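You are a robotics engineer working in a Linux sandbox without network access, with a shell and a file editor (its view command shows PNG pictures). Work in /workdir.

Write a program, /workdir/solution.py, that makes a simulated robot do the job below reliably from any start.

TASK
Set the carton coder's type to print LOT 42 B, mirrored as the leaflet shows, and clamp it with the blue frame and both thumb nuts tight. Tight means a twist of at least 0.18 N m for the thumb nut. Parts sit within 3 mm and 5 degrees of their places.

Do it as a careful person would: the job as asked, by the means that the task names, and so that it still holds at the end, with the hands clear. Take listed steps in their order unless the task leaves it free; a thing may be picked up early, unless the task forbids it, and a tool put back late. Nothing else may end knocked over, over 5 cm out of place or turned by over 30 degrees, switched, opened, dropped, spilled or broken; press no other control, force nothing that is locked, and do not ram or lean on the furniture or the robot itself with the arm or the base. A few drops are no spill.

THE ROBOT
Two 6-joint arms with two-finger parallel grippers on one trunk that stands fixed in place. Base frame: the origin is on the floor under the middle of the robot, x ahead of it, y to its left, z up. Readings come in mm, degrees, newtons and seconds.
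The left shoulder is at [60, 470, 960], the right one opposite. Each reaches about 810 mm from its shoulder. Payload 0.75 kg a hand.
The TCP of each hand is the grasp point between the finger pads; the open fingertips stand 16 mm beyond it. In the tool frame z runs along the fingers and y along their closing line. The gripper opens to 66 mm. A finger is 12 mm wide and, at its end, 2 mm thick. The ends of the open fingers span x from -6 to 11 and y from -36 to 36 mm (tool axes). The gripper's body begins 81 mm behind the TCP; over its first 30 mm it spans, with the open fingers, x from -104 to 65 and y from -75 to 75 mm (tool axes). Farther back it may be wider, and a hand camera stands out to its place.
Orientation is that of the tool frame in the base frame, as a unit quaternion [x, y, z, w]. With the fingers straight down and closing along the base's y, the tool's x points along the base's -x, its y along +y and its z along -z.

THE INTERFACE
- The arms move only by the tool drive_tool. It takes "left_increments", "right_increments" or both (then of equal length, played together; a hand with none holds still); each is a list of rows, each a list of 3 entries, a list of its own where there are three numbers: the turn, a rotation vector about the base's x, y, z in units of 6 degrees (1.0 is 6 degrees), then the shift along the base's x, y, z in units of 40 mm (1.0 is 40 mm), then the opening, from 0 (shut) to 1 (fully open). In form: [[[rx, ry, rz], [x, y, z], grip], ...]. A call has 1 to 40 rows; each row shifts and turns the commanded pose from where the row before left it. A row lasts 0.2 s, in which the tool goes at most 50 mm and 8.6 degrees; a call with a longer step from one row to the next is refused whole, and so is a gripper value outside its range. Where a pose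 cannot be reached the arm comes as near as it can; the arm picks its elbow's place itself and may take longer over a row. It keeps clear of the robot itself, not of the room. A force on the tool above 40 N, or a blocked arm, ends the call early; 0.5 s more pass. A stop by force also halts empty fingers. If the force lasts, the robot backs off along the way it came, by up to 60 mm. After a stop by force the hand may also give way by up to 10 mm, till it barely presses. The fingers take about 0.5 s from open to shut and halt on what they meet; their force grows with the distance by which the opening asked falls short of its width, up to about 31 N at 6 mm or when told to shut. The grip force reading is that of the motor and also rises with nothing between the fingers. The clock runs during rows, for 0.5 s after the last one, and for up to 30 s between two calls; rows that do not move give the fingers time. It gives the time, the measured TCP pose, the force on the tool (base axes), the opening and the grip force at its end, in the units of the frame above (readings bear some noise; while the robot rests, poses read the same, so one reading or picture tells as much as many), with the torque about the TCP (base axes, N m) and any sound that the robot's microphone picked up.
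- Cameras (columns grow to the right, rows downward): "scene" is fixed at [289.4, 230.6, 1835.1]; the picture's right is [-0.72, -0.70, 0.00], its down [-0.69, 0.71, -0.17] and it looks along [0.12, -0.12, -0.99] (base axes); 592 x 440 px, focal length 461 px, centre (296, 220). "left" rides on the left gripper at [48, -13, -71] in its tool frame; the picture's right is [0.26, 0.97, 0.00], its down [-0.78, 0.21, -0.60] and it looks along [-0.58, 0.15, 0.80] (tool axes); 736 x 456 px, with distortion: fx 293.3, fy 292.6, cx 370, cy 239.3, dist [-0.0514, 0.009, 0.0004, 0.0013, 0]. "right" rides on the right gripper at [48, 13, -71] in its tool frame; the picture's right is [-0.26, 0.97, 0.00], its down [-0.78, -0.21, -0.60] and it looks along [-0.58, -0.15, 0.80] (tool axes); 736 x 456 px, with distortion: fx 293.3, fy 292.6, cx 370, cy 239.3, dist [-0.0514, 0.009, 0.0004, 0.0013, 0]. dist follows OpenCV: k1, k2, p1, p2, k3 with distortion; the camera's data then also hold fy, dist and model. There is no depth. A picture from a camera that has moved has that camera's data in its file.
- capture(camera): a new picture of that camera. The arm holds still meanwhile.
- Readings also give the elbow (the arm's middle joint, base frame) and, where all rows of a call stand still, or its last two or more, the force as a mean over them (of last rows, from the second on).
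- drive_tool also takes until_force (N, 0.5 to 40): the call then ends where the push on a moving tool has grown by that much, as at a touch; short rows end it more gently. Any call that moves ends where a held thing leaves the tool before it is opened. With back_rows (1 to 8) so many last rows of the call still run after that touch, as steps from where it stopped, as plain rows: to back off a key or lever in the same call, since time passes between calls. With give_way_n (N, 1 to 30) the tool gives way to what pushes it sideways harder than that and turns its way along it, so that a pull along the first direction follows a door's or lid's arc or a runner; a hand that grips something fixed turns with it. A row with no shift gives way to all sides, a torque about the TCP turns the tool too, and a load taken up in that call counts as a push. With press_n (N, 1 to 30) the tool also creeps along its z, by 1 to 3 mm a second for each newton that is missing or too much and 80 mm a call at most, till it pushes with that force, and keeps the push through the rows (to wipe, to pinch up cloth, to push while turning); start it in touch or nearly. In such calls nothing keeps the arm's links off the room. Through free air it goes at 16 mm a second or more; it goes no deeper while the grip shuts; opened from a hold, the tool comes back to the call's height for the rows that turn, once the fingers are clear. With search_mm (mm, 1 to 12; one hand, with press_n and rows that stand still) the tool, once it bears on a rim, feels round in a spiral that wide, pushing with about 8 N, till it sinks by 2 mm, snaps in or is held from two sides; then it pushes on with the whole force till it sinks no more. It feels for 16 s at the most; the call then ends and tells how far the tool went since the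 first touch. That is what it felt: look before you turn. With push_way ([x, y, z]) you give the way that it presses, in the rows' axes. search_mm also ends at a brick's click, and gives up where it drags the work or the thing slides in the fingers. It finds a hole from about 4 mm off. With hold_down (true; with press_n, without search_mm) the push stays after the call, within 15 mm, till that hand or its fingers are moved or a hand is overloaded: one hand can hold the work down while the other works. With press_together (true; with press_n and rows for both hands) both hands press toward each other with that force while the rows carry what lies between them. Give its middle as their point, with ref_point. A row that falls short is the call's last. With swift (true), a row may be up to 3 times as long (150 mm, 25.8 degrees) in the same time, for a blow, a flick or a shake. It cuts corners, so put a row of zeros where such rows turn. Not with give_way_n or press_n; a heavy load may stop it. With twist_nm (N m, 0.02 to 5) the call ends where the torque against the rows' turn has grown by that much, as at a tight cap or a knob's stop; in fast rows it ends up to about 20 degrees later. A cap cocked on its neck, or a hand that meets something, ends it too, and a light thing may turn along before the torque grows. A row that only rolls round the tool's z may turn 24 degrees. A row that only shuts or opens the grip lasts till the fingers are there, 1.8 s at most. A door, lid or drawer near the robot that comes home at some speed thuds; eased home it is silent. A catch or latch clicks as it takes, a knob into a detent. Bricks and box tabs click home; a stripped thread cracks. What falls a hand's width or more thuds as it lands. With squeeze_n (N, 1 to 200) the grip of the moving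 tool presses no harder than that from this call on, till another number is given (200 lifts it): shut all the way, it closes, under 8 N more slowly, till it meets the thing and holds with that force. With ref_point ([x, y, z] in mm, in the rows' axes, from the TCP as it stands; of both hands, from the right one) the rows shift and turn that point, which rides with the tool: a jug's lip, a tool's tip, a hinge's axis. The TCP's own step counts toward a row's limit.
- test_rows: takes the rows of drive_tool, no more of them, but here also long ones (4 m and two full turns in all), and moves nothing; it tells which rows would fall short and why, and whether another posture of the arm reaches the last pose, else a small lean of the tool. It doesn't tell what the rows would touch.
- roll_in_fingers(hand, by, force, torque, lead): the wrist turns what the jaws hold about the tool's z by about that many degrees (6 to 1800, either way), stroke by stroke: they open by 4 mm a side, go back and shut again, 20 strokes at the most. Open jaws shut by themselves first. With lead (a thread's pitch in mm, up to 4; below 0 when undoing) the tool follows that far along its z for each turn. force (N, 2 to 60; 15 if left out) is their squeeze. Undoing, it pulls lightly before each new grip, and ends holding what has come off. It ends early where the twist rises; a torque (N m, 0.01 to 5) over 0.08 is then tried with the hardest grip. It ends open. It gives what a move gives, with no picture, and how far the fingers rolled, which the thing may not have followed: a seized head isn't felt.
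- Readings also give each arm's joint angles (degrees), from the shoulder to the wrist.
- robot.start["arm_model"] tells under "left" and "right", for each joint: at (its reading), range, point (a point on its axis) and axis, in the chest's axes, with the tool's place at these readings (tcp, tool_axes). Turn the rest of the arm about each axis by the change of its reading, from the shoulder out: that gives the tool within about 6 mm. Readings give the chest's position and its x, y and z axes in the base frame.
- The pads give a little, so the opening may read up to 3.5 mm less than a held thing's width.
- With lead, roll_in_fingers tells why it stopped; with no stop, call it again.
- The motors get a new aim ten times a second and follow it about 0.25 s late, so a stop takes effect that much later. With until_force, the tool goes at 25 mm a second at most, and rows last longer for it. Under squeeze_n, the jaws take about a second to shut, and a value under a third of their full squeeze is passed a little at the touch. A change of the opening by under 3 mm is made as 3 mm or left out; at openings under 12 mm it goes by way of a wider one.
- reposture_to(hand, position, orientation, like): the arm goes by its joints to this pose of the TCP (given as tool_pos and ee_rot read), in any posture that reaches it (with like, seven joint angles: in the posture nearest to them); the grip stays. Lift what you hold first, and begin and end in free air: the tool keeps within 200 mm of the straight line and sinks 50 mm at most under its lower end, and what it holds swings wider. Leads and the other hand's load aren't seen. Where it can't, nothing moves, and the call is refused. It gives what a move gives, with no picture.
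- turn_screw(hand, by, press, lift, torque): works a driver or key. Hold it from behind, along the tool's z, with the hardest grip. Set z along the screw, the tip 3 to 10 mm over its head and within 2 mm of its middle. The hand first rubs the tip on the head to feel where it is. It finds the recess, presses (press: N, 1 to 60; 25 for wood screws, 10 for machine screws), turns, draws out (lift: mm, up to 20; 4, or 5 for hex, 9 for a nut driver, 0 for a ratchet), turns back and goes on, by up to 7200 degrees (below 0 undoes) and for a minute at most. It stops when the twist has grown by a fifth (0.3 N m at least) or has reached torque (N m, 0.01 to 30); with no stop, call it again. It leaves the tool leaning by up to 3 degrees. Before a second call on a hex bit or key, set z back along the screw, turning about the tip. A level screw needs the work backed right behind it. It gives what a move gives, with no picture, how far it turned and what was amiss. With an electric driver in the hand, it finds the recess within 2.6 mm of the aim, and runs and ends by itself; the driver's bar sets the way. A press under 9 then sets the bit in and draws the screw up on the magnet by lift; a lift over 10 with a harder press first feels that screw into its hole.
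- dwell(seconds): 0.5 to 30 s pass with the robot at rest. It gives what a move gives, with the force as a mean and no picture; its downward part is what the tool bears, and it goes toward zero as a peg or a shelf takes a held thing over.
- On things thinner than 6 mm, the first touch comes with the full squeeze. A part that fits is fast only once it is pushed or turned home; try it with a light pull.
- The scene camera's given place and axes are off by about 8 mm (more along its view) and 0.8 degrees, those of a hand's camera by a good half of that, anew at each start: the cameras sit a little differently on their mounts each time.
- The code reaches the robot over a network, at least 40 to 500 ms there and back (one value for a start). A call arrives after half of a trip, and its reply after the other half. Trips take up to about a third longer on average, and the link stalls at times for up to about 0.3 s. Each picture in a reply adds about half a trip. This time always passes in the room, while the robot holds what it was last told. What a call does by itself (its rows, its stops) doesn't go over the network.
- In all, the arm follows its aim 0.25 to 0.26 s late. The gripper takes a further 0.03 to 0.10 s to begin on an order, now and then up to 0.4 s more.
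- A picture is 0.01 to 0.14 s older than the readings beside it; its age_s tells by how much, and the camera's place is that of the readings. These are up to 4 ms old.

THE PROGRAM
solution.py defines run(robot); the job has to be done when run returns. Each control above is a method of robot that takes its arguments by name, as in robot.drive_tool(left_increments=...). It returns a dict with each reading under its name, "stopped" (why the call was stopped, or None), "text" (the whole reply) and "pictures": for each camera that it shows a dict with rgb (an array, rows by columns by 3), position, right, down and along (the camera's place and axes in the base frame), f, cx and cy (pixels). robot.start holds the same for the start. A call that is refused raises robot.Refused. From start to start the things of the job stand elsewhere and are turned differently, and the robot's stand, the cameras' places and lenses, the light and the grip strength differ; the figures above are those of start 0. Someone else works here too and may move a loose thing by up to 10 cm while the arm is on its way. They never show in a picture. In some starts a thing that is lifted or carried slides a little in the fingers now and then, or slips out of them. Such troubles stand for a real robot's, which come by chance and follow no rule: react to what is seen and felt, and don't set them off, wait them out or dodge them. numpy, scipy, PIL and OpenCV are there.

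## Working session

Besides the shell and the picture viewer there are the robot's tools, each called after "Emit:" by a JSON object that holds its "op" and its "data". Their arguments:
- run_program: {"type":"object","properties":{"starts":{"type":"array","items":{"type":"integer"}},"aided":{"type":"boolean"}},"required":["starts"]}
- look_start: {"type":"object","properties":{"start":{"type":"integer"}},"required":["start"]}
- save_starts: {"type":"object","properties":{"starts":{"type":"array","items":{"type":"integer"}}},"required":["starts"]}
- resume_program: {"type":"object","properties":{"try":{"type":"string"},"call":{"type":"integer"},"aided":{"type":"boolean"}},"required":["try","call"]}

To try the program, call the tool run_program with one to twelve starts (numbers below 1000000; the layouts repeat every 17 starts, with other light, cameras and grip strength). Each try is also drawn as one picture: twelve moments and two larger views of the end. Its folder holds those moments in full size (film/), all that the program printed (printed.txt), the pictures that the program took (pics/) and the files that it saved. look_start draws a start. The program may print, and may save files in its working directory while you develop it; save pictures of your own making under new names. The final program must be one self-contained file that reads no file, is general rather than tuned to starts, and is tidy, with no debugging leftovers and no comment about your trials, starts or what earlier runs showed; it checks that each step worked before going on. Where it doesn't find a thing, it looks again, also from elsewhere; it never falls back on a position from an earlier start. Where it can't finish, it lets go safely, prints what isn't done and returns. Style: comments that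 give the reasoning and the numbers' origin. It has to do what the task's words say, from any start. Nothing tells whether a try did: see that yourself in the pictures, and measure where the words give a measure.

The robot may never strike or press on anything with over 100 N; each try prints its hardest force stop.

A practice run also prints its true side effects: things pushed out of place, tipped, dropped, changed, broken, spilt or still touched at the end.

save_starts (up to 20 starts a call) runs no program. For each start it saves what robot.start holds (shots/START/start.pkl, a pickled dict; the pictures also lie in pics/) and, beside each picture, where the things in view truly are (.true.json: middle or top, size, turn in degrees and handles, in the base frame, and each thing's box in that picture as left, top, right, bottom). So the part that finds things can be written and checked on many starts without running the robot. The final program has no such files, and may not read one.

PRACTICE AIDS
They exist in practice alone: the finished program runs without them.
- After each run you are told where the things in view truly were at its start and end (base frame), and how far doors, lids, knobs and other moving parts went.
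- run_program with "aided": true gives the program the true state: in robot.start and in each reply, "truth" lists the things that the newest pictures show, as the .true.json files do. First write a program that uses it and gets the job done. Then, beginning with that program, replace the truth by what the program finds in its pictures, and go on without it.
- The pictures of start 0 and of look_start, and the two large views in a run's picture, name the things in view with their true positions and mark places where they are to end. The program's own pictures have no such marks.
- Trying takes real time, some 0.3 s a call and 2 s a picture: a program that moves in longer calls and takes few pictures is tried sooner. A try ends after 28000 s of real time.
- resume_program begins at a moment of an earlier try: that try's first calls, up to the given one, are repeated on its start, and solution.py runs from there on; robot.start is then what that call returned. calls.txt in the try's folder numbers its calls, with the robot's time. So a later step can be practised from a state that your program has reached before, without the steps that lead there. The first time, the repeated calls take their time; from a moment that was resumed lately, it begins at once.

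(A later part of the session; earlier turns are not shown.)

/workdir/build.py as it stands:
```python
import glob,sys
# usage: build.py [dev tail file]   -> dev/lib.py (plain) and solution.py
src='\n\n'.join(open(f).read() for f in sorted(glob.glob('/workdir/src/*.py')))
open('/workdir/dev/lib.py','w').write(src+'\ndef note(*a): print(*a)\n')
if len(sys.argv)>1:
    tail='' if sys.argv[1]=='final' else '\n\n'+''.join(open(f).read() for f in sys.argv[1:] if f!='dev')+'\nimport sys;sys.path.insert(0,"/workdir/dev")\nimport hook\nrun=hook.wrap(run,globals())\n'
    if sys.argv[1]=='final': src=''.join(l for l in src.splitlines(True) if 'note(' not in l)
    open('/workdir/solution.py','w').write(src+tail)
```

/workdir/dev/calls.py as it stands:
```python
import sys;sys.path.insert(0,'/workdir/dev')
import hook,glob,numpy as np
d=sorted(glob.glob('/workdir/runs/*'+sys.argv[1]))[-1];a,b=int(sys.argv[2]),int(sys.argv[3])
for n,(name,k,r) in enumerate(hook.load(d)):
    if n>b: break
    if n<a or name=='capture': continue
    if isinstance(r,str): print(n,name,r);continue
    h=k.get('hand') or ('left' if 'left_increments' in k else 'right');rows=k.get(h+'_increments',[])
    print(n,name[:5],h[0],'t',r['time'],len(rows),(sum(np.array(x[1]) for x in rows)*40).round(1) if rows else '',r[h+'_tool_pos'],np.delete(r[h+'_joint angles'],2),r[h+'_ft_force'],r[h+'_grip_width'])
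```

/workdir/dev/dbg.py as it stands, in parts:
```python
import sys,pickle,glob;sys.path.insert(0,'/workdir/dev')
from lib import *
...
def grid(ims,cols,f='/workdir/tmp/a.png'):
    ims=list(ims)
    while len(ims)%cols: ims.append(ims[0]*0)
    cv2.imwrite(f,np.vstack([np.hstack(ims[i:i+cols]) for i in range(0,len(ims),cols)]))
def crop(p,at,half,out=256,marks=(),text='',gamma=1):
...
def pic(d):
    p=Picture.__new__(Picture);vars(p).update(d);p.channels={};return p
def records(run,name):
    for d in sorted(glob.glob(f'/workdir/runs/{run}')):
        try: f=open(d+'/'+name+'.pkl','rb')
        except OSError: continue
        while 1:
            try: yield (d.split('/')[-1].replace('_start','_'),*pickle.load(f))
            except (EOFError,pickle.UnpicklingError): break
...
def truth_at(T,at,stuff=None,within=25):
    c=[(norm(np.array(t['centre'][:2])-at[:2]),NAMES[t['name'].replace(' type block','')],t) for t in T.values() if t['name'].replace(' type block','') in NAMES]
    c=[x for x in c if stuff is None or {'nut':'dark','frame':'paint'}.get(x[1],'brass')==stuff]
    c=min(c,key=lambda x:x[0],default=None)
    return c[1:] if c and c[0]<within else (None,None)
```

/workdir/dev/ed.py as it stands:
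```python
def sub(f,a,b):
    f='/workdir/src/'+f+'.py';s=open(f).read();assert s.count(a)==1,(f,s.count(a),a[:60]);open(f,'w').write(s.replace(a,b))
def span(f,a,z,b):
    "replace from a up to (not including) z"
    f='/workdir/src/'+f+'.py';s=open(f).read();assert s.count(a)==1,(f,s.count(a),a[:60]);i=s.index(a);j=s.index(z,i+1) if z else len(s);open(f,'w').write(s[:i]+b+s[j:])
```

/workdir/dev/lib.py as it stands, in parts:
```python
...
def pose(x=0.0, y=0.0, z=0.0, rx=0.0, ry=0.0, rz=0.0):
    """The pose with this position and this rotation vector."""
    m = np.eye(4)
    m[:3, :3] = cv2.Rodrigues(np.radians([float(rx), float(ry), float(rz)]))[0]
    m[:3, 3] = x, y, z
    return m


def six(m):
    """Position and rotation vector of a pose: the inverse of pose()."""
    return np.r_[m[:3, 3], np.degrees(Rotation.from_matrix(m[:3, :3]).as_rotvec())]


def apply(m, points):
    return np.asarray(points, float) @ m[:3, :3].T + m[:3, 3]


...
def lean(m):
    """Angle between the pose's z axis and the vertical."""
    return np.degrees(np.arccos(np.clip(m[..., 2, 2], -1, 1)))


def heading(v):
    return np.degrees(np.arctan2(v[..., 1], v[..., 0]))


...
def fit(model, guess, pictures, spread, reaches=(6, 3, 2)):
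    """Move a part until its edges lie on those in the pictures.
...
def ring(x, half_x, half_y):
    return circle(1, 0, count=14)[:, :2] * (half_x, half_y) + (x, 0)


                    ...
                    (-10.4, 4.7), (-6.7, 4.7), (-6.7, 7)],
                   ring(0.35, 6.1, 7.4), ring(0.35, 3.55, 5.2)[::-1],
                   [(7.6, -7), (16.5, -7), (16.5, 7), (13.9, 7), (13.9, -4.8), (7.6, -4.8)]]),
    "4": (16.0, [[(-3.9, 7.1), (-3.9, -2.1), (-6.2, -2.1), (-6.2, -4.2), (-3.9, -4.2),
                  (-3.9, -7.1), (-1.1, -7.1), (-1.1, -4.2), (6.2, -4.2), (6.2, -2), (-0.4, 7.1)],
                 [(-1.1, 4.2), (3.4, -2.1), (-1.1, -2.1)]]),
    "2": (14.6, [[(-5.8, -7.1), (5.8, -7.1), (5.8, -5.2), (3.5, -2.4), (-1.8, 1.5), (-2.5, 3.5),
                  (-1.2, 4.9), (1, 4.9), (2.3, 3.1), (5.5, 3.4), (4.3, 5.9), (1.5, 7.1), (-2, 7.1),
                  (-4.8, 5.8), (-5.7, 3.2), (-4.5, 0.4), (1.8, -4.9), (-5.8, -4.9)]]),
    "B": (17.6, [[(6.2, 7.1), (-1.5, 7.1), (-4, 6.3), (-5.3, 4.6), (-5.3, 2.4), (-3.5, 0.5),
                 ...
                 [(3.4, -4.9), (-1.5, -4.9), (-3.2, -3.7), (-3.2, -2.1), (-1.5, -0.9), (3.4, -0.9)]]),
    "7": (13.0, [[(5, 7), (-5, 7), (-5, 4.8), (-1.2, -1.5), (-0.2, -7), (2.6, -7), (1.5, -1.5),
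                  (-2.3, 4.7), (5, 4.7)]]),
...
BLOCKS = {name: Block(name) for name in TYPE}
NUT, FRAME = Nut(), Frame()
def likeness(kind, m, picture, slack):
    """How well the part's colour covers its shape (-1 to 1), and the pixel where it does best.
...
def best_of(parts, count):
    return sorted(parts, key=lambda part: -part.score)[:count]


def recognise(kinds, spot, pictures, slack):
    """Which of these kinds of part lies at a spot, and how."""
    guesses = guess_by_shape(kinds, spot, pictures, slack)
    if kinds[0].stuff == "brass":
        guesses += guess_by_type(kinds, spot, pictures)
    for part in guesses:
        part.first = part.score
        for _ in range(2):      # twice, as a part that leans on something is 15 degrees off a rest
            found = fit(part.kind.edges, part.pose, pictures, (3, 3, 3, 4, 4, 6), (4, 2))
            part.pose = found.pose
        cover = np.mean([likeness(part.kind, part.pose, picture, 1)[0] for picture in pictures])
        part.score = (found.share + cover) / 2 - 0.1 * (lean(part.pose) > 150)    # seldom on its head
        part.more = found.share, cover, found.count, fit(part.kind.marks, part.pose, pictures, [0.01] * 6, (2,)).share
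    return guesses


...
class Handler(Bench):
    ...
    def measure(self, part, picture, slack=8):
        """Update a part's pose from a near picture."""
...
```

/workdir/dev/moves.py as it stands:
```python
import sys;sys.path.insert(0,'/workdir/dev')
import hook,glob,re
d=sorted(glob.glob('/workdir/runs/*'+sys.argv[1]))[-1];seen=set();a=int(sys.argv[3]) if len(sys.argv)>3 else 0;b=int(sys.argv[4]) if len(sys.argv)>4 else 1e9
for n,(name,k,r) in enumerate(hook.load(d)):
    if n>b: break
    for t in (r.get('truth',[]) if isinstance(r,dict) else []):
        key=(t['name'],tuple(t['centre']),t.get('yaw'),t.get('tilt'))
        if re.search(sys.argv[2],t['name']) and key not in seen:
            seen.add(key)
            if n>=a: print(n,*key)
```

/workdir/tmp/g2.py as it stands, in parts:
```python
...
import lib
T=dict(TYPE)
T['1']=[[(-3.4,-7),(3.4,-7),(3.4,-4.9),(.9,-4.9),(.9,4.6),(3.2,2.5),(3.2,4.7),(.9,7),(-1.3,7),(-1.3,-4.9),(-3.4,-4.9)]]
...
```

```bash
cd /workdir && sed -i 's/^T=dict(TYPE)/T={k:v[1] for k,v in TYPE.items()}/' tmp/g2.py && python3 tmp/g2.py
```

```text
LOT [[(-16.4, 7.0), (-16.4, 4.8), (-12.8, 4.8), (-12.8, -6.8), (-10.4, -6.8), (-10.4, 4.7), (-6.6, 4.8), (-6.6, 6.9)], [(6.3, 0.0), (6.0, 3.3), (4.3, 6.0), (1.8, 7.0), (-1.1, 7.0), (-3.6, 5.9), (-5.2, 3.3), (-5.7, -0.0), (-5.1, -3.3), (-3.4, -6.0), (-1.2, -7.0), (1.7, -7.1), (4.4, -6.0), (6.0, -3.3)], [(3.5, -2.2), (2.5, -4.1), (1.2, -5.0), (-0.4, -4.9), (-2.0, -4.1), (-2.9, -2.3), (-3.1, 0.0), (-2.9, 2.3), (-1.9, 4.1), (-0.4, 4.9), (1.1, 4.9), (2.7, 4.1), (3.7, 2.3), (3.9, -0.0)], [(7.6, -6.9), (16.2, -6.9), (16.3, 6.8), (14.0, 6.8), (14.0, -4.8), (7.6, -4.8)]]
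4 [[(-3.9, 7.1), (-3.9, -2.1), (-6.0, -2.1), (-6.0, -4.3), (-3.9, -4.3), (-3.9, -7.1), (-1.1, -7.0), (-1.0, -4.3), (6.0, -4.2), (6.1, -2.0), (-0.3, 7.1)], [(-1.5, 4.9), (3.7, -2.2), (-1.0, -2.0)]]
2 [[(-5.8, -7.0), (5.6, -7.1), (5.6, -5.2), (3.5, -2.4), (-1.8, 1.5), (-2.5, 3.5), (-1.2, 4.8), (1.1, 4.9), (2.4, 3.2), (5.8, 3.3), (4.3, 6.0), (1.6, 7.1), (-2.2, 7.1), (-4.9, 5.9), (-5.7, 3.1), (-4.7, 0.2), (2.7, -5.0), (-5.8, -4.9)]]
B [[(6.2, 7.1), (-1.5, 7.1), (-4.1, 6.3), (-5.3, 4.7), (-5.3, 2.3), (-3.7, 0.4), (-5.6, -1.0), (-6.2, -3.2), (-5.3, -5.8), (-2.5, -7.1), (6.2, -7.1)], [(3.3, 1.5), (-1.0, 1.5), (-2.2, 2.3), (-2.3, 4.0), (-1.1, 4.8), (3.3, 4.9)], [(3.3, -4.8), (-1.6, -4.9), (-3.1, -3.8), (-3.1, -2.1), (-1.5, -1.0), (3.3, -1.0)]]
7 [[(5.1, 7.0), (-5.2, 7.0), (-5.1, 4.9), (-1.3, -1.6), (-0.2, -7.2), (3.2, -7.1), (1.5, -1.2), (-2.4, 4.9), (5.1, 4.7)]]
1 [[(-3.5, -6.9), (3.3, -6.9), (3.3, -4.9), (1.0, -4.9), (0.8, 5.2), (3.2, 2.3), (3.5, 4.8), (0.9, 7.2), (-1.2, 7.2), (-1.2, -4.9), (-3.5, -4.9)]]
A [[(-6.4, -7.0), (-3.6, -6.8), (-2.3, -3.4), (2.3, -3.3), (3.6, -6.8), (6.3, -7.1), (1.6, 7.3), (-1.7, 7.3)], [(-1.8, -1.0), (-0.0, 5.7), (1.8, -0.9)]]
1 ['9:0.537', '9.5:0.555', '10:0.585', '10.5:0.643', '11:0.712', '12:0.746']
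7 ['12.5:0.780', '13:0.786', '13.5:0.780', '14:0.733', '14.5:0.665']
A ['17:0.641', '17.5:0.687', '18:0.753', '18.5:0.809', '19:0.817', '20:0.735']
2 ['14:0.886', '14.6:0.889', '15:0.870', '15.5:0.805']
```

```bash
cd /workdir && cat > tmp/e.py <<'E'
import sys;sys.path.insert(0,'/workdir/dev')
from ed import *
span('c_parts','    "7": (13.0','}\nROW','''    "7": (13.2, [[(5.1, 7), (-5.1, 7), (-5.1, 4.8), (-1.3, -1.5), (-0.2, -7.1), (3.1, -7.1),
                  (1.5, -1.3), (-2.4, 4.8), (5.1, 4.8)]]),
    "1": (12.0, [[(-3.4, -7), (3.4, -7), (3.4, -4.9), (0.9, -4.9), (0.9, 4.8), (3.3, 2.4), (3.4, 4.8),
                  (0.9, 7.1), (-1.2, 7.1), (-1.2, -4.9), (-3.4, -4.9)]]),
    "A": (18.8, [[(-6.4, -7), (-3.6, -7), (-2.3, -3.4), (2.3, -3.4), (3.6, -7), (6.4, -7), (1.7, 7.2),
                  (-1.7, 7.2)], [(-1.8, -1), (0, 5.2), (1.8, -1)]]),
''')
sub('c_parts','ring(0.35, 6.1, 7.4), ring(0.35, 3.55, 5.2)','ring(0.35, 6.1, 7.3), ring(0.35, 3.55, 5.1)')
sub('c_parts','(7.6, -7), (16.5, -7), (16.5, 7), (13.9, 7), (13.9, -4.8)','(7.6, -7), (16.3, -7), (16.3, 7), (14, 7), (14, -4.8)')
sub('c_parts','[(-1.1, 4.2), (3.4, -2.1), (-1.1, -2.1)]','[(-1.2, 4.6), (3.6, -2.1), (-1.1, -2.1)]')
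sub('c_parts','(-4.5, 0.4), (1.8, -4.9)','(-4.7, 0.3), (2.6, -4.9)')
span('c_parts','        part.first = part.score',None,'''        for _ in range(2):      # twice, as a part that leans on something is 15 degrees off a rest
            part.pose = fit(part.kind.edges, part.pose, pictures, (3, 3, 3, 4, 4, 6), (4, 2)).pose
        part.score = np.mean([agreement(part.kind, part.pose, picture) for picture in pictures])
        part.score -= 0.1 * (lean(part.pose) > 150)          # it seldom stands on its head
    return best_of(guesses, 1)[0]
''')
sub('c_parts','def recognise(','''def agreement(kind, m, picture):
    """How well a picture shows a part at about this pose, by its edges, marks and colour.

    The right part scores about 0.8, a wrong one below 0.6.
    """
    found = fit(kind.edges, m, [picture], (0.5, 0.5, 0.5, 0.1, 0.1, 0.1), (3, 2))
    marks = fit(kind.marks, found.pose, [picture], [0.01] * 6, (2,)) if lean(m) < 40 else found
    return (found.share + marks.share + likeness(kind, found.pose, picture, 1)[0]) / 3


def recognise(''')
E
python3 tmp/e.py; python3 build.py; cat > tmp/b1.py <<'E'
import sys;sys.path.insert(0,'/workdir/dev')
from dbg import *
import time,multiprocessing as mp
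cv2.setNumThreads(1)
R=[r for r in records(sys.argv[1],'views') if r[4] in sys.argv[2]]
seen={};Q=[]
for r in R:
    k=(r[0],r[4],tuple((r[2][:2]/40).round()));seen[k]=seen.get(k,0)+1
    if seen[k]<=2: Q.append(r)
def f(i):
    run,n,spot,views,stuff,H,T=Q[i];k,t=truth_at(T,spot,stuff)
    g=recognise(*{'brass':(list(BLOCKS.values()),),'dark':([NUT],),'paint':([FRAME],)}[stuff],spot,[pic(v) for v in views],{'brass':14,'dark':10,'paint':25}[stuff])
    ok=g.kind.name==k and norm(g.middle-t['centre'])<14 and abs(lean(g.pose)-t['tilt'])<8 and (t['tilt']>40 or stuff!='brass' or abs((heading(g.pose[:3,0])-t['yaw']+180)%360-180)<8)
    return run,n,k,t and t['tilt'],ok,g.kind.name,round(lean(g.pose)),round(float(g.score),2),stuff
if __name__=='__main__':
    O=mp.Pool(2).map(f,range(len(Q)));ims=[]
    for o,q in zip(O,Q):
        if o[4] and o[7]<.66 or not o[4] and (o[2] or o[7]>.45): print(*o[:8]);ims+=[crop(pic(v),q[2]+(0,0,17),35,170,text=f'{o[0]} {o[1]} {o[2]}') for v in q[3]]
    for s in('brass','dark','paint'):
        a=[o[7] for o in O if o[4] and o[8]==s]
        if a: print(s,len(a),np.percentile(a,[0,5,25,50,75,95]))
    if ims: grid(ims[:32],8)
E
OMP_NUM_THREADS=1 OPENBLAS_NUM_THREADS=1 python3 tmp/b1.py '026_*' 'brass dark paint'
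```

```text
026_1 64 None None False 1 2 0.66
026_1 110 1 0 True 1 0 0.61
026_11 71 1 0 True 1 4 0.64
026_4 225 B 22 False 2 7 0.66
026_4 295 B 22 False 4 1 0.66
026_6 58 2 90 False 7 89 0.88
026_6 398 nut 90 False nut 63 0.49
026_6 404 nut 0 False nut 62 0.37
026_6 440 nut 90 False nut 62 0.48
brass 93 [0.61 0.68 0.77 0.81 0.84 0.87]
dark 28 [0.69 0.74 0.79 0.82 0.89 0.92]
paint 15 [0.8  0.85 0.89 0.91 0.92 0.93]
```

View /workdir/tmp/a.png

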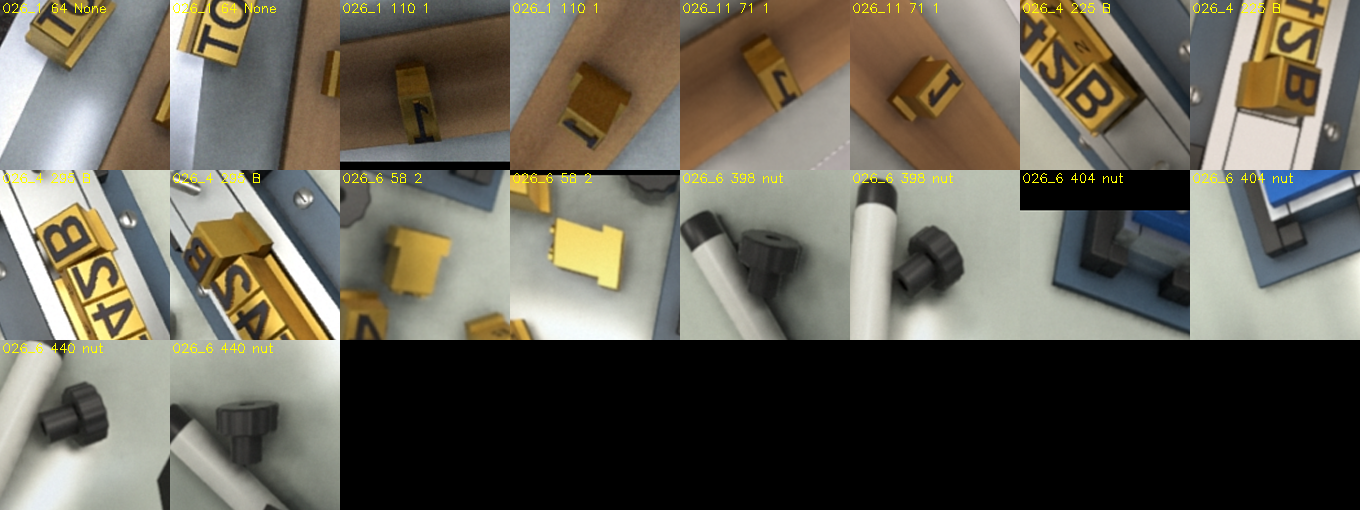

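```bash
cd /workdir && python3 dev/moves.py 026_start6 'nut' 0 230 | head -12; ./o 026_start6 'back|[0-9]|seat|sight|at grip|STATE|spot|parts|inspect|pushed' 900 | sed -n 14,36p; echo; ./o 026_start4 'back|[0-9]|spot|parts|STATE' 900 | grep -B19 -m1 TROUBLE; python3 dev/moves.py 026_start4 'letter b' 180 230; python3 dev/calls.py 026_start0 148 157
```

```text
0 thumb nut (526.0, 84.0, 762.0) 147.0 0
0 thumb nut (402.0, 3.0, 762.0) -114.0 0
129 thumb nut (598.0, 126.0, 762.0) 132.0 90
130 thumb nut (598.0, 125.0, 762.0) 132.0 90
215 thumb nut (403.0, 4.0, 796.0) -114.0 1
217 thumb nut (455.0, -93.0, 812.0) 174.0 0
219 thumb nut (456.0, -94.0, 804.0) 174.0 1
220 thumb nut (456.0, -93.0, 795.0) 172.0 0
222 thumb nut (456.0, -93.0, 796.0) 172.0 0
[163 398s] plan B left 0 15.00 0.07 0.26 0.23
[166 410s] measure B 0.91 125 0.68 [-0.19 0.09 -0.43 1.3 -0. 0.03]
[186 453s] plan frame right 1 7.50 0.02 0.11 0.08
[189 463s] measure frame 0.98 142 0.71 [-0.43 0.7 -0.61 -0.66 -0.33 -0.11]
[204 487s] far off [2.64 2.67 6.65]
[208 491s] plan nut right 23 7.50 0.02 0.02 0.00
[210 500s] measure nut 0.71 51 0.59 [-1.06 -0.47 -0.1 -0.12 0.21 0.21]
[227 528s] strokes right 0.00 180 0.25
[229 533s] measure nut 0.51 37 0.70 [-0.01 0.81 0.26 -0.03 0.14 -0.33]
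[382 921s] plan nut left 20 7.50 0.01 0.02 0.02
[385 933s] measure nut 0.12 9 -0.38 [-0.24 -3.52 -0.03 0.3 -0.04 -0.06]
[385 933s] TROUBLE the nut is not where it was
[440 1039s] TROUBLE the nut is not to be seen
[479 1120s] TROUBLE the nut is not to be seen
[520 1198s] plan nut left 2 37.50 0.42 0.46 0.02
[522 1203s] measure nut 0.32 24 0.60 [0.69 1.5 1.74 0.34 0.25 -0.3 ]
[522 1203s] TROUBLE the nut is not where it was
[535 1222s] plan nut left 1 37.50 0.44 0.46 0.02
[537 1227s] measure nut 0.31 22 0.53 [0.66 1.02 0.95 0.25 0.01 0.26]
[537 1227s] TROUBLE the nut is not where it was
[593 1341s] far off [2.26 -1.65 9.24]
[597 1345s] TROUBLE the nut is not to be seen
[640 1435s] TROUBLE the nut is not to be seen

[142 352s] put down [0.28 -0.8 -0.15]
[145 357s] plan 4 right 2 7.50 0.02 0.02 0.02
[148 368s] measure 4 0.95 119 0.77 [2.02 -1.37 0.01 -0.01 -0.24 -0.25]
[150 373s] at grip [-0.74 0.52 0.81]
[156 387s] sight 0.98 128 [0.6 -0.18 0.08 0.67 0.26 0.02]
[161 398s] pushed [0.56 0.01 0.23 0.34 0.45 0.06]
[167 406s] inspect 4 0.98 86 [1.05 -0.03 0.75 0.19 0.17 -0.12]
[167 406s] plan 2 right 2 7.50 0.02 0.11 0.09
[170 419s] measure 2 0.91 113 0.71 [-0.04 -0.84 -0.68 -0.62 -0.2 0.44]
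[172 424s] at grip [-0.37 0.63 1.08]
[178 439s] sight 0.94 126 [0.48 -0.19 0.06 -0.37 0.01 0.04]
[183 450s] pushed [1.04 -0.79 -0.62 0.25 0.4 0.18]
[189 458s] inspect 2 0.95 87 [1.31 -0.64 0.09 0.33 -0.04 0.68]
[189 458s] plan B left 0 45.00 0.78 1.21 0.10
[192 470s] measure B 0.95 122 0.57 [0.72 -0.26 0.44 0.98 0.4 -0.06]
[194 475s] at grip [-0.48 -0.5 0.23]
[199 483s] sight 1.00 114 [-0.07 -0.06 0.21 0.08 0.18 0.23]
[204 494s] pushed [1.79 1.57 1.71 0.68 -0.19 0.63]
[210 502s] inspect B 0.42 46 [0.15 0.6 2.29 -0.14 0.57 0.07]
[210 502s] TROUBLE the B does not sit in its place
195 letter b type block (520.0, 281.0, 772.0) -37.0 0
196 letter b type block (520.0, 281.0, 803.0) -37.0 0
198 letter b type block (515.0, -59.0, 819.0) -83.0 9
200 letter b type block (520.0, -59.0, 809.0) -83.0 9
201 letter b type block (521.0, -63.0, 806.0) -83.0 9
202 letter b type block (522.0, -63.0, 795.0) -82.0 9
203 letter b type block (523.0, -65.0, 794.0) -82.0 8
204 letter b type block (521.0, -65.0, 794.0) -82.0 9
205 letter b type block (521.0, -65.0, 794.0) -81.0 8
206 letter b type block (518.0, -65.0, 789.0) -77.0 21
207 letter b type block (518.0, -66.0, 789.0) -78.0 22
148 drive r t 301.6 7 [ 3.   4.3 53. ] [446.3, -21.8, 808.5] [ 58.1  67.   30.  -27.2  87.4 -72.1] [-2.4, -4.4, -3.0] 17.0
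150 drive r t 309.6 36 [80.1 23.7  2.6] [525.3, 7.2, 820.6] [ 39.6  64.3  34.   23.8  62.  125.3] [6.8, 5.5, 0.1] 17.0
152 repos r t 310.7 0  [523.8, 6.1, 817.9] [ 39.6  64.2  34.6  23.9  61.9 125.1] [-7.5, -6.5, -0.8] 17.0
153 drive r t 312.3 5 [ -2.6   6.6 -18.8] [524.4, 12.4, 811.7] [ 40.4  67.8  28.   21.7  64.8 127.1] [-13.9, -12.3, 2.3] 17.0
154 drive r t 313.8 5 [ 2.8 -3.2 -3.5] [526.8, 14.0, 819.2] [ 40.4  67.9  26.6  21.5  65.4 127.5] [-22.8, -20.0, 4.5] 17.0
155 drive r t 316.4 10 [  1.1  -3.4 -16.2] [526.7, 11.6, 804.3] [ 40.3  67.8  29.5  21.7  62.7 126.3] [-5.5, -4.6, 6.0] 17.0
156 drive r t 318.6 40 [1.8 0.7 7.6] [531.4, 14.9, 825.1] [ 40.2  67.8  25.9  21.4  65.  127.1] [6.9, 5.8, -0.5] 17.0
157 repos r t 321.0 0  [530.9, 14.3, 822.5] [ 40.2  67.8  26.3  21.5  64.7 127.2] [9.6, 7.6, -1.3] 17.0
```

```bash
cd /workdir && ./o 026_start6 'back|[0-9]|seat|sight|STATE|spot|parts|inspect|pushed' 900 | awk -F'[[ ]' '$2>=100 && $2<=135'; python3 dev/calls.py 026_start6 124 130;  ./o 026_start5 'spot|parts|STATE' | grep -A3 -m1 "plan frame";  ./o 026_start10 'spot|parts|STATE' | head -22; ./o 026_start4 zz 900 | grep "hold B"; python3 - <<'E'
import cv2,glob,numpy as np
F=[sorted(glob.glob('runs/026_start5/v*measure.jpg'))[-1],'runs/026_start4/v0199hold.jpg']+sorted(glob.glob('runs/026_start10/v*.jpg'))[:4]
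cv2.imwrite('tmp/a.png',np.vstack([np.hstack([cv2.imread(f) for f in (F+F)[i:i+3]]) for i in(0,3)]))
E
```

```text
[103 267s] put down [1.05 -0.68 1.11]
[106 271s] plan 4 right 0 -15.00 0.07 0.09 0.09
[109 282s] measure 4 0.90 109 0.86 [-2.03 1. -1.03 0.2 0.45 -0.84]
[111 287s] at grip [0.47 0.91 0.89]
[127 313s] plan 2 left 0 -75.00 1.36 4.43 0.09
[130 332s] measure 2 0.86 76 0.92 [-1.15 -1.08 0.9 0.03 0.85 0.97]
[132 337s] at grip [0.58 -0.9 0.35]
124 drive r t 308.9 7 [ 2.4  1.5 42.6] [470.9, -28.4, 825.0] [ 44.6  53.1  51.    8.1  65.7 -40.1] [0.1, 0.5, -3.7] 29.9
126 drive r t 313.4 17 [-61.1  18.5 -17.3] [414.7, -7.5, 827.9] [ 65.4  56.8  51.6 -42.2  76.1 -83.9] [-5.0, -10.4, 2.7] 66.0
128 drive r t 328.3 28 [-177.1 -472.1  213.1] [240.4, -473.6, 1049.3] [ -0.1 -32.9 122.   -0.9  92.8  -2.4] [4.0, 0.6, 3.4] 66.0
129 drive l t 332.4 17 [ 242.6 -358.7 -232.7] [488.2, 115.6, 810.4] [ 35.9  43.9  72.   12.9  54.9 111.2] [-8.4, 7.9, 1.9] 66.0
[179 364s] plan frame right 0 -45.00 0.69 1.15 0.08
[182 373s] measure frame 0.99 119 0.12 [-0.78 -0.54 -0.8 -1.87 -0.29 0.29]
[182 373s] TROUBLE the frame is not where it was
[195 390s] plan frame right 1 -45.00 0.68 1.15 0.08
== /workdir/runs/026_start10
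[74 186s] plan LOT right 0 -67.50 0.36 13.07 4.31
[77 204s] measure LOT 0.33 38 0.41 [-0.39 -0.9 -0.32 0.13 1.56 5.74]
[77 204s] TROUBLE the LOT is not where it was
[96 238s] plan LOT right 0 -150.00 inf inf 4.31
[96 238s] TROUBLE no grip brings the LOT to its place
[113 268s] plan LOT right 0 90.00 0.01 8.27 4.31
[115 282s] measure LOT 0.43 60 0.44 [0.45 1.2 5.76 2.28 1.02 -0.01]
[117 286s] at grip [-2.04 -0.56 -1.42]
[119 289s] shut [0.6 0.04 0.03] 17.50 18.00
[121 291s] hold LOT 0.24 33 [-3.66 -0.21 -0.46 0.03 4.7 0.17] 17.50
[121 291s] TROUBLE the LOT is not in the fingers as it was gripped
[123 305s] put down [1.58 1.2 4.68]
[138 326s] plan LOT right 0 -150.00 inf inf 4.31
[138 326s] TROUBLE no grip brings the LOT to its place
[149 344s] plan LOT right 0 -150.00 inf inf 4.31
[149 344s] TROUBLE no grip brings the LOT to its place
[162 368s] plan LOT right 0 -150.00 inf inf 4.31
[162 368s] TROUBLE no grip brings the LOT to its place
[177 392s] plan LOT right 0 -150.00 inf inf 4.31
[177 392s] TROUBLE no grip brings the LOT to its place
[192 417s] plan LOT right 0 -150.00 inf inf 4.31
[197 478s] hold B 0.76 71 [-0.98 0.89 3.15 0.53 7.82 -0.18] 17.10
[199 483s] hold B 0.82 75 [-1.36 0.47 1.84 0.03 0.02 -0.08] 17.10
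```

View /workdir/tmp/a.png

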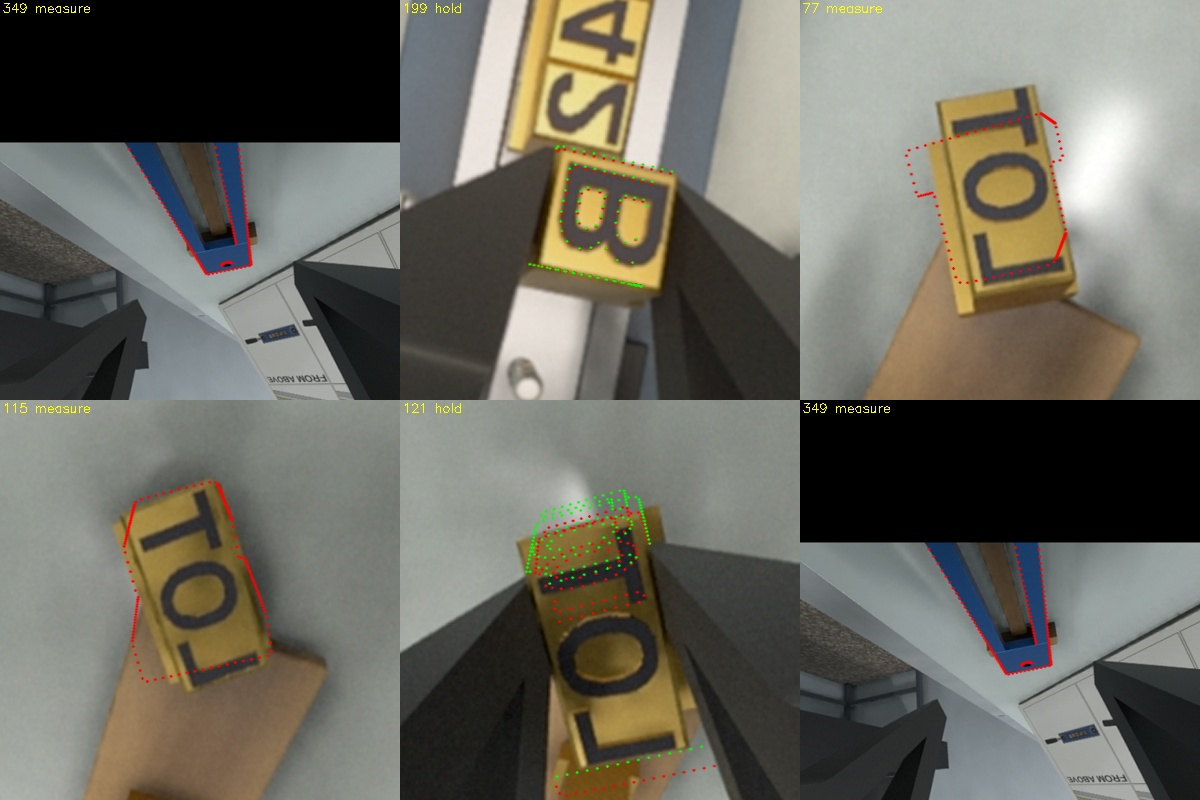

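```bash
cd /workdir && grep -h "\] hold" runs/026_*/out.txt | sed -E 's/ +/ /g; s/\[ /[/g' | awk '{gsub(/[\[\]]/,""); if ($5<0.85 || $7*$7+$9*$9>4 || $11*$11>6) print $1,$4,$5,$6,"|",$7,$9,$11}' | column -c 160; grep -h "\] hold" runs/026_*/out.txt | wc -l; cat > tmp/h1.py <<'E'
import sys;sys.path.insert(0,'/workdir/dev')
from dbg import *
K=dict(BLOCKS,nut=NUT,frame=FRAME);ims=[]
for run,n,tag,p,M,tool,T in records('026_*','near'):
    if tag!='hold': continue
    p=pic(p);k=K[M[0][0]];f=fit(k.edges,M[0][1],[p],[.01]*6,(2,));d=six(inv(M[1][1])@M[0][1])
    if f.share<.78 or norm(d[3:])>4: ims.append(crop(p,apply(M[1][1],k.middle),26,330,[(k.edges,M[0][1]),(k.edges,M[1][1])],f'{run} {n} {f.share:.2f}',.8))
print(len(ims));grid(ims[:12],4)
E
python3 tmp/h1.py
```

```text
217
30bash: column: command not found
```

View /workdir/tmp/a.png

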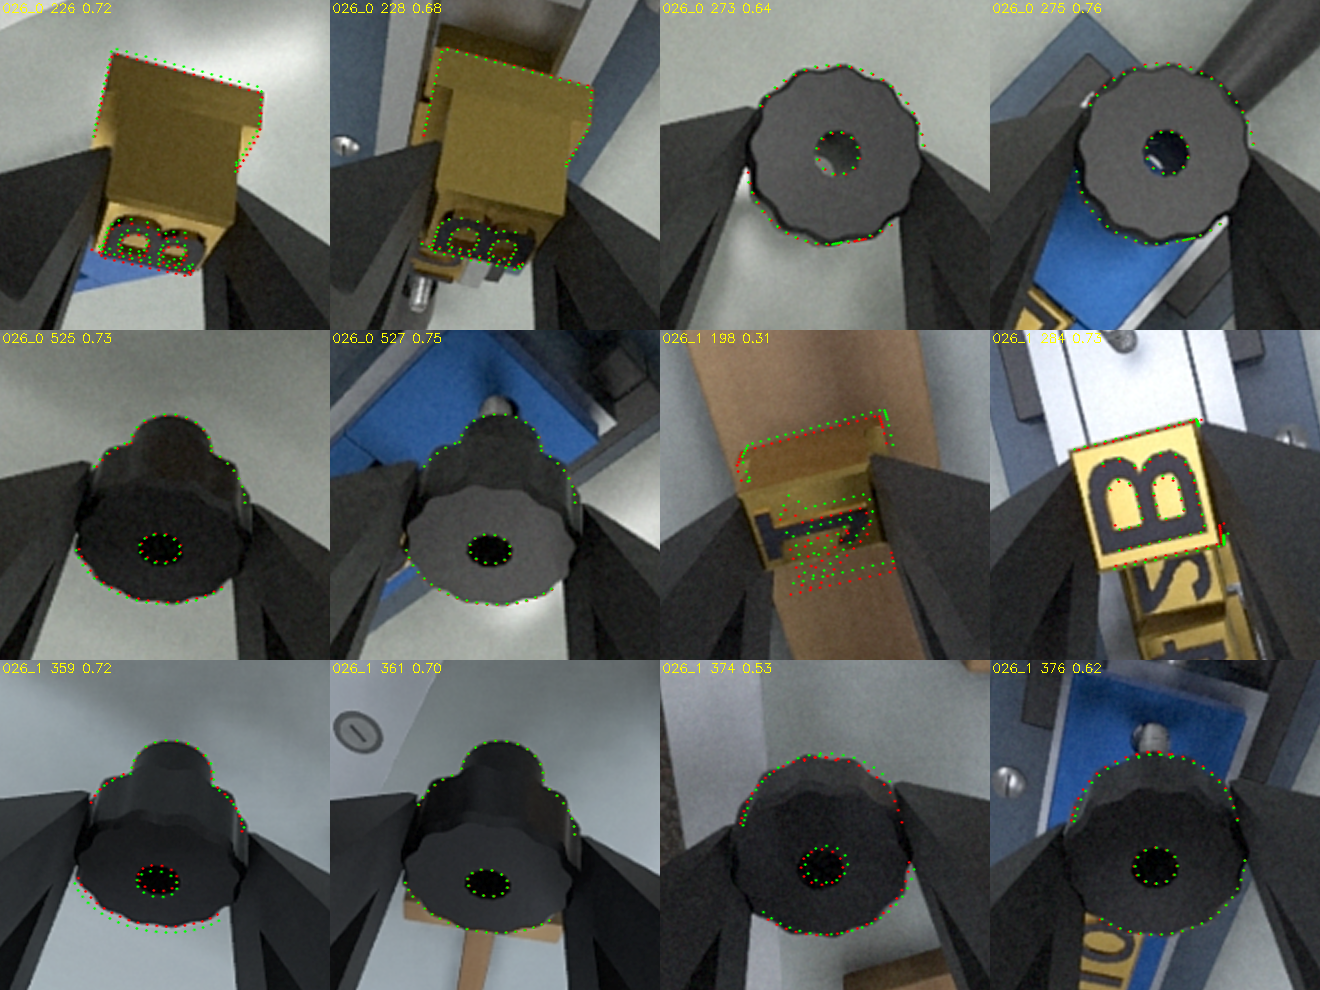

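```bash
cd /workdir && cat > tmp/h2.py <<'E'
import sys;sys.path.insert(0,'/workdir/dev')
from dbg import *
K=dict(BLOCKS,nut=NUT,frame=FRAME);last=None
for run,n,tag,p,M,tool,T in records(sys.argv[1],'near'):
    k=K[M[0][0]];name,t=truth_at(T,apply(M[0][1],k.middle),k.stuff)
    if name!=k.name: continue
    c=apply(inv(tool),t['centre'])
    if tag=='measure': gauge=np.array(t['centre'])-apply(M[0][1],k.middle);last=None
    if tag!='hold': continue
    c=apply(inv(tool),t['centre']-gauge);e=apply(inv(tool)@M[0][1],k.middle);e0=apply(inv(tool)@M[1][1],k.middle)
    if norm((c-e0)[::2])>3.5 or norm((c-e)[::2])>3.5 or abs(lean(M[0][1])-t['tilt'])>2.5 or abs(lean(M[1][1])-t['tilt'])>2.5:
        print(run,n,k.name,'first' if last is None else 'later','true-prior',(c-e0)[::2].round(),'fit-prior',(e-e0)[::2].round(1),'tilt true/prior/fit',t['tilt'],round(lean(M[1][1])),round(lean(M[0][1])),'down',(-tool[2,:3:2]).round(1))
    last=c
E
python3 tmp/h2.py '026_*'; grep -h -B2 "left the tool" runs/026_*/out.txt | cut -c1-120 | head -8
```

```text
026_0 88 LOT later true-prior [2. 3.] fit-prior [ 0.4 -0.7] tilt true/prior/fit 0 1 1 down [-0.4  0.9]
026_0 206 2 first true-prior [ 0. -0.] fit-prior [-1.9  3.1] tilt true/prior/fit 1 1 1 down [-0.5  0.9]
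026_0 208 2 later true-prior [-0. -4.] fit-prior [ 1.2 -1.7] tilt true/prior/fit 1 1 1 down [-0.5  0.9]
026_0 228 B later true-prior [ 5. -0.] fit-prior [0.1 0.2] tilt true/prior/fit 2 0 1 down [0.5 0.9]
026_0 273 nut first true-prior [-21.  25.] fit-prior [-0.1  0. ] tilt true/prior/fit 0 0 0 down [-0.6  0.8]
026_0 275 nut later true-prior [3. 3.] fit-prior [ 0.4 -0.8] tilt true/prior/fit 1 1 0 down [-0.6  0.8]
026_0 525 nut first true-prior [ 8. 32.] fit-prior [-0.7  1.6] tilt true/prior/fit 0 1 0 down [0.2 1. ]
026_1 284 B later true-prior [ 2. -1.] fit-prior [0.  2.3] tilt true/prior/fit 1 0 6 down [-0.5  0.9]
026_1 361 nut later true-prior [-2. -3.] fit-prior [-0.   0.1] tilt true/prior/fit 1 1 1 down [0.4 0.9]
026_10 121 LOT first true-prior [ 0. -1.] fit-prior [-3.6 -0.1] tilt true/prior/fit 19 90 85 down [0. 1.]
026_2 150 B first true-prior [ 1. -0.] fit-prior [-2.3  1.9] tilt true/prior/fit 0 2 7 down [-0.4  0.9]
026_2 152 B later true-prior [ 4. -2.] fit-prior [ 3.3 -1.8] tilt true/prior/fit 7 0 6 down [-0.5  0.9]
026_2 423 nut first true-prior [-1.  1.] fit-prior [ 0.6 -0. ] tilt true/prior/fit 0 3 1 down [-0.1  1. ]
026_4 197 B first true-prior [0. 0.] fit-prior [-0.7  4. ] tilt true/prior/fit 0 1 8 down [-0.7  0.7]
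026_4 199 B later true-prior [ 2. -5.] fit-prior [-1.4  1.8] tilt true/prior/fit 9 1 1 down [-0.6  0.8]
026_5 138 B first true-prior [ 0. -2.] fit-prior [-1.6  1.5] tilt true/prior/fit 100 97 93 down [-0.4  0.9]
026_5 140 B later true-prior [ 4. -3.] fit-prior [1.2 3.9] tilt true/prior/fit 26 18 26 down [0.8 0.6]
026_6 102 4 later true-prior [3. 2.] fit-prior [-0. -0.] tilt true/prior/fit 1 0 1 down [-0.  1.]
026_6 135 2 first true-prior [1. 0.] fit-prior [ 0.8 -0.7] tilt true/prior/fit 90 88 84 down [-0.2  1. ]
026_6 137 2 later true-prior [ 4. -1.] fit-prior [-0.2  2.1] tilt true/prior/fit 25 19 19 down [0.8 0.6]
026_6 194 frame first true-prior [0. 0.] fit-prior [-0.   0.4] tilt true/prior/fit 0 4 3 down [-0.1  1. ]
026_6 196 frame later true-prior [-0. -1.] fit-prior [ 1.1 -0.3] tilt true/prior/fit 3 0 0 down [-0.1  1. ]
[303 711s] hold frame 0.99 126 [-0.04 -1.04 -0.18  0.18  0.14 -0.09] 34.90
[303 711s] STATE frame
[304 716s] REPLY drive_tool stopped in row 17 (right hand): the held thing left the tool; the commanded pose is now the 
[304 716s] TROUBLE the right arm halted: stopped in row 17 (right hand): the held thing left the tool; the commanded pos
```

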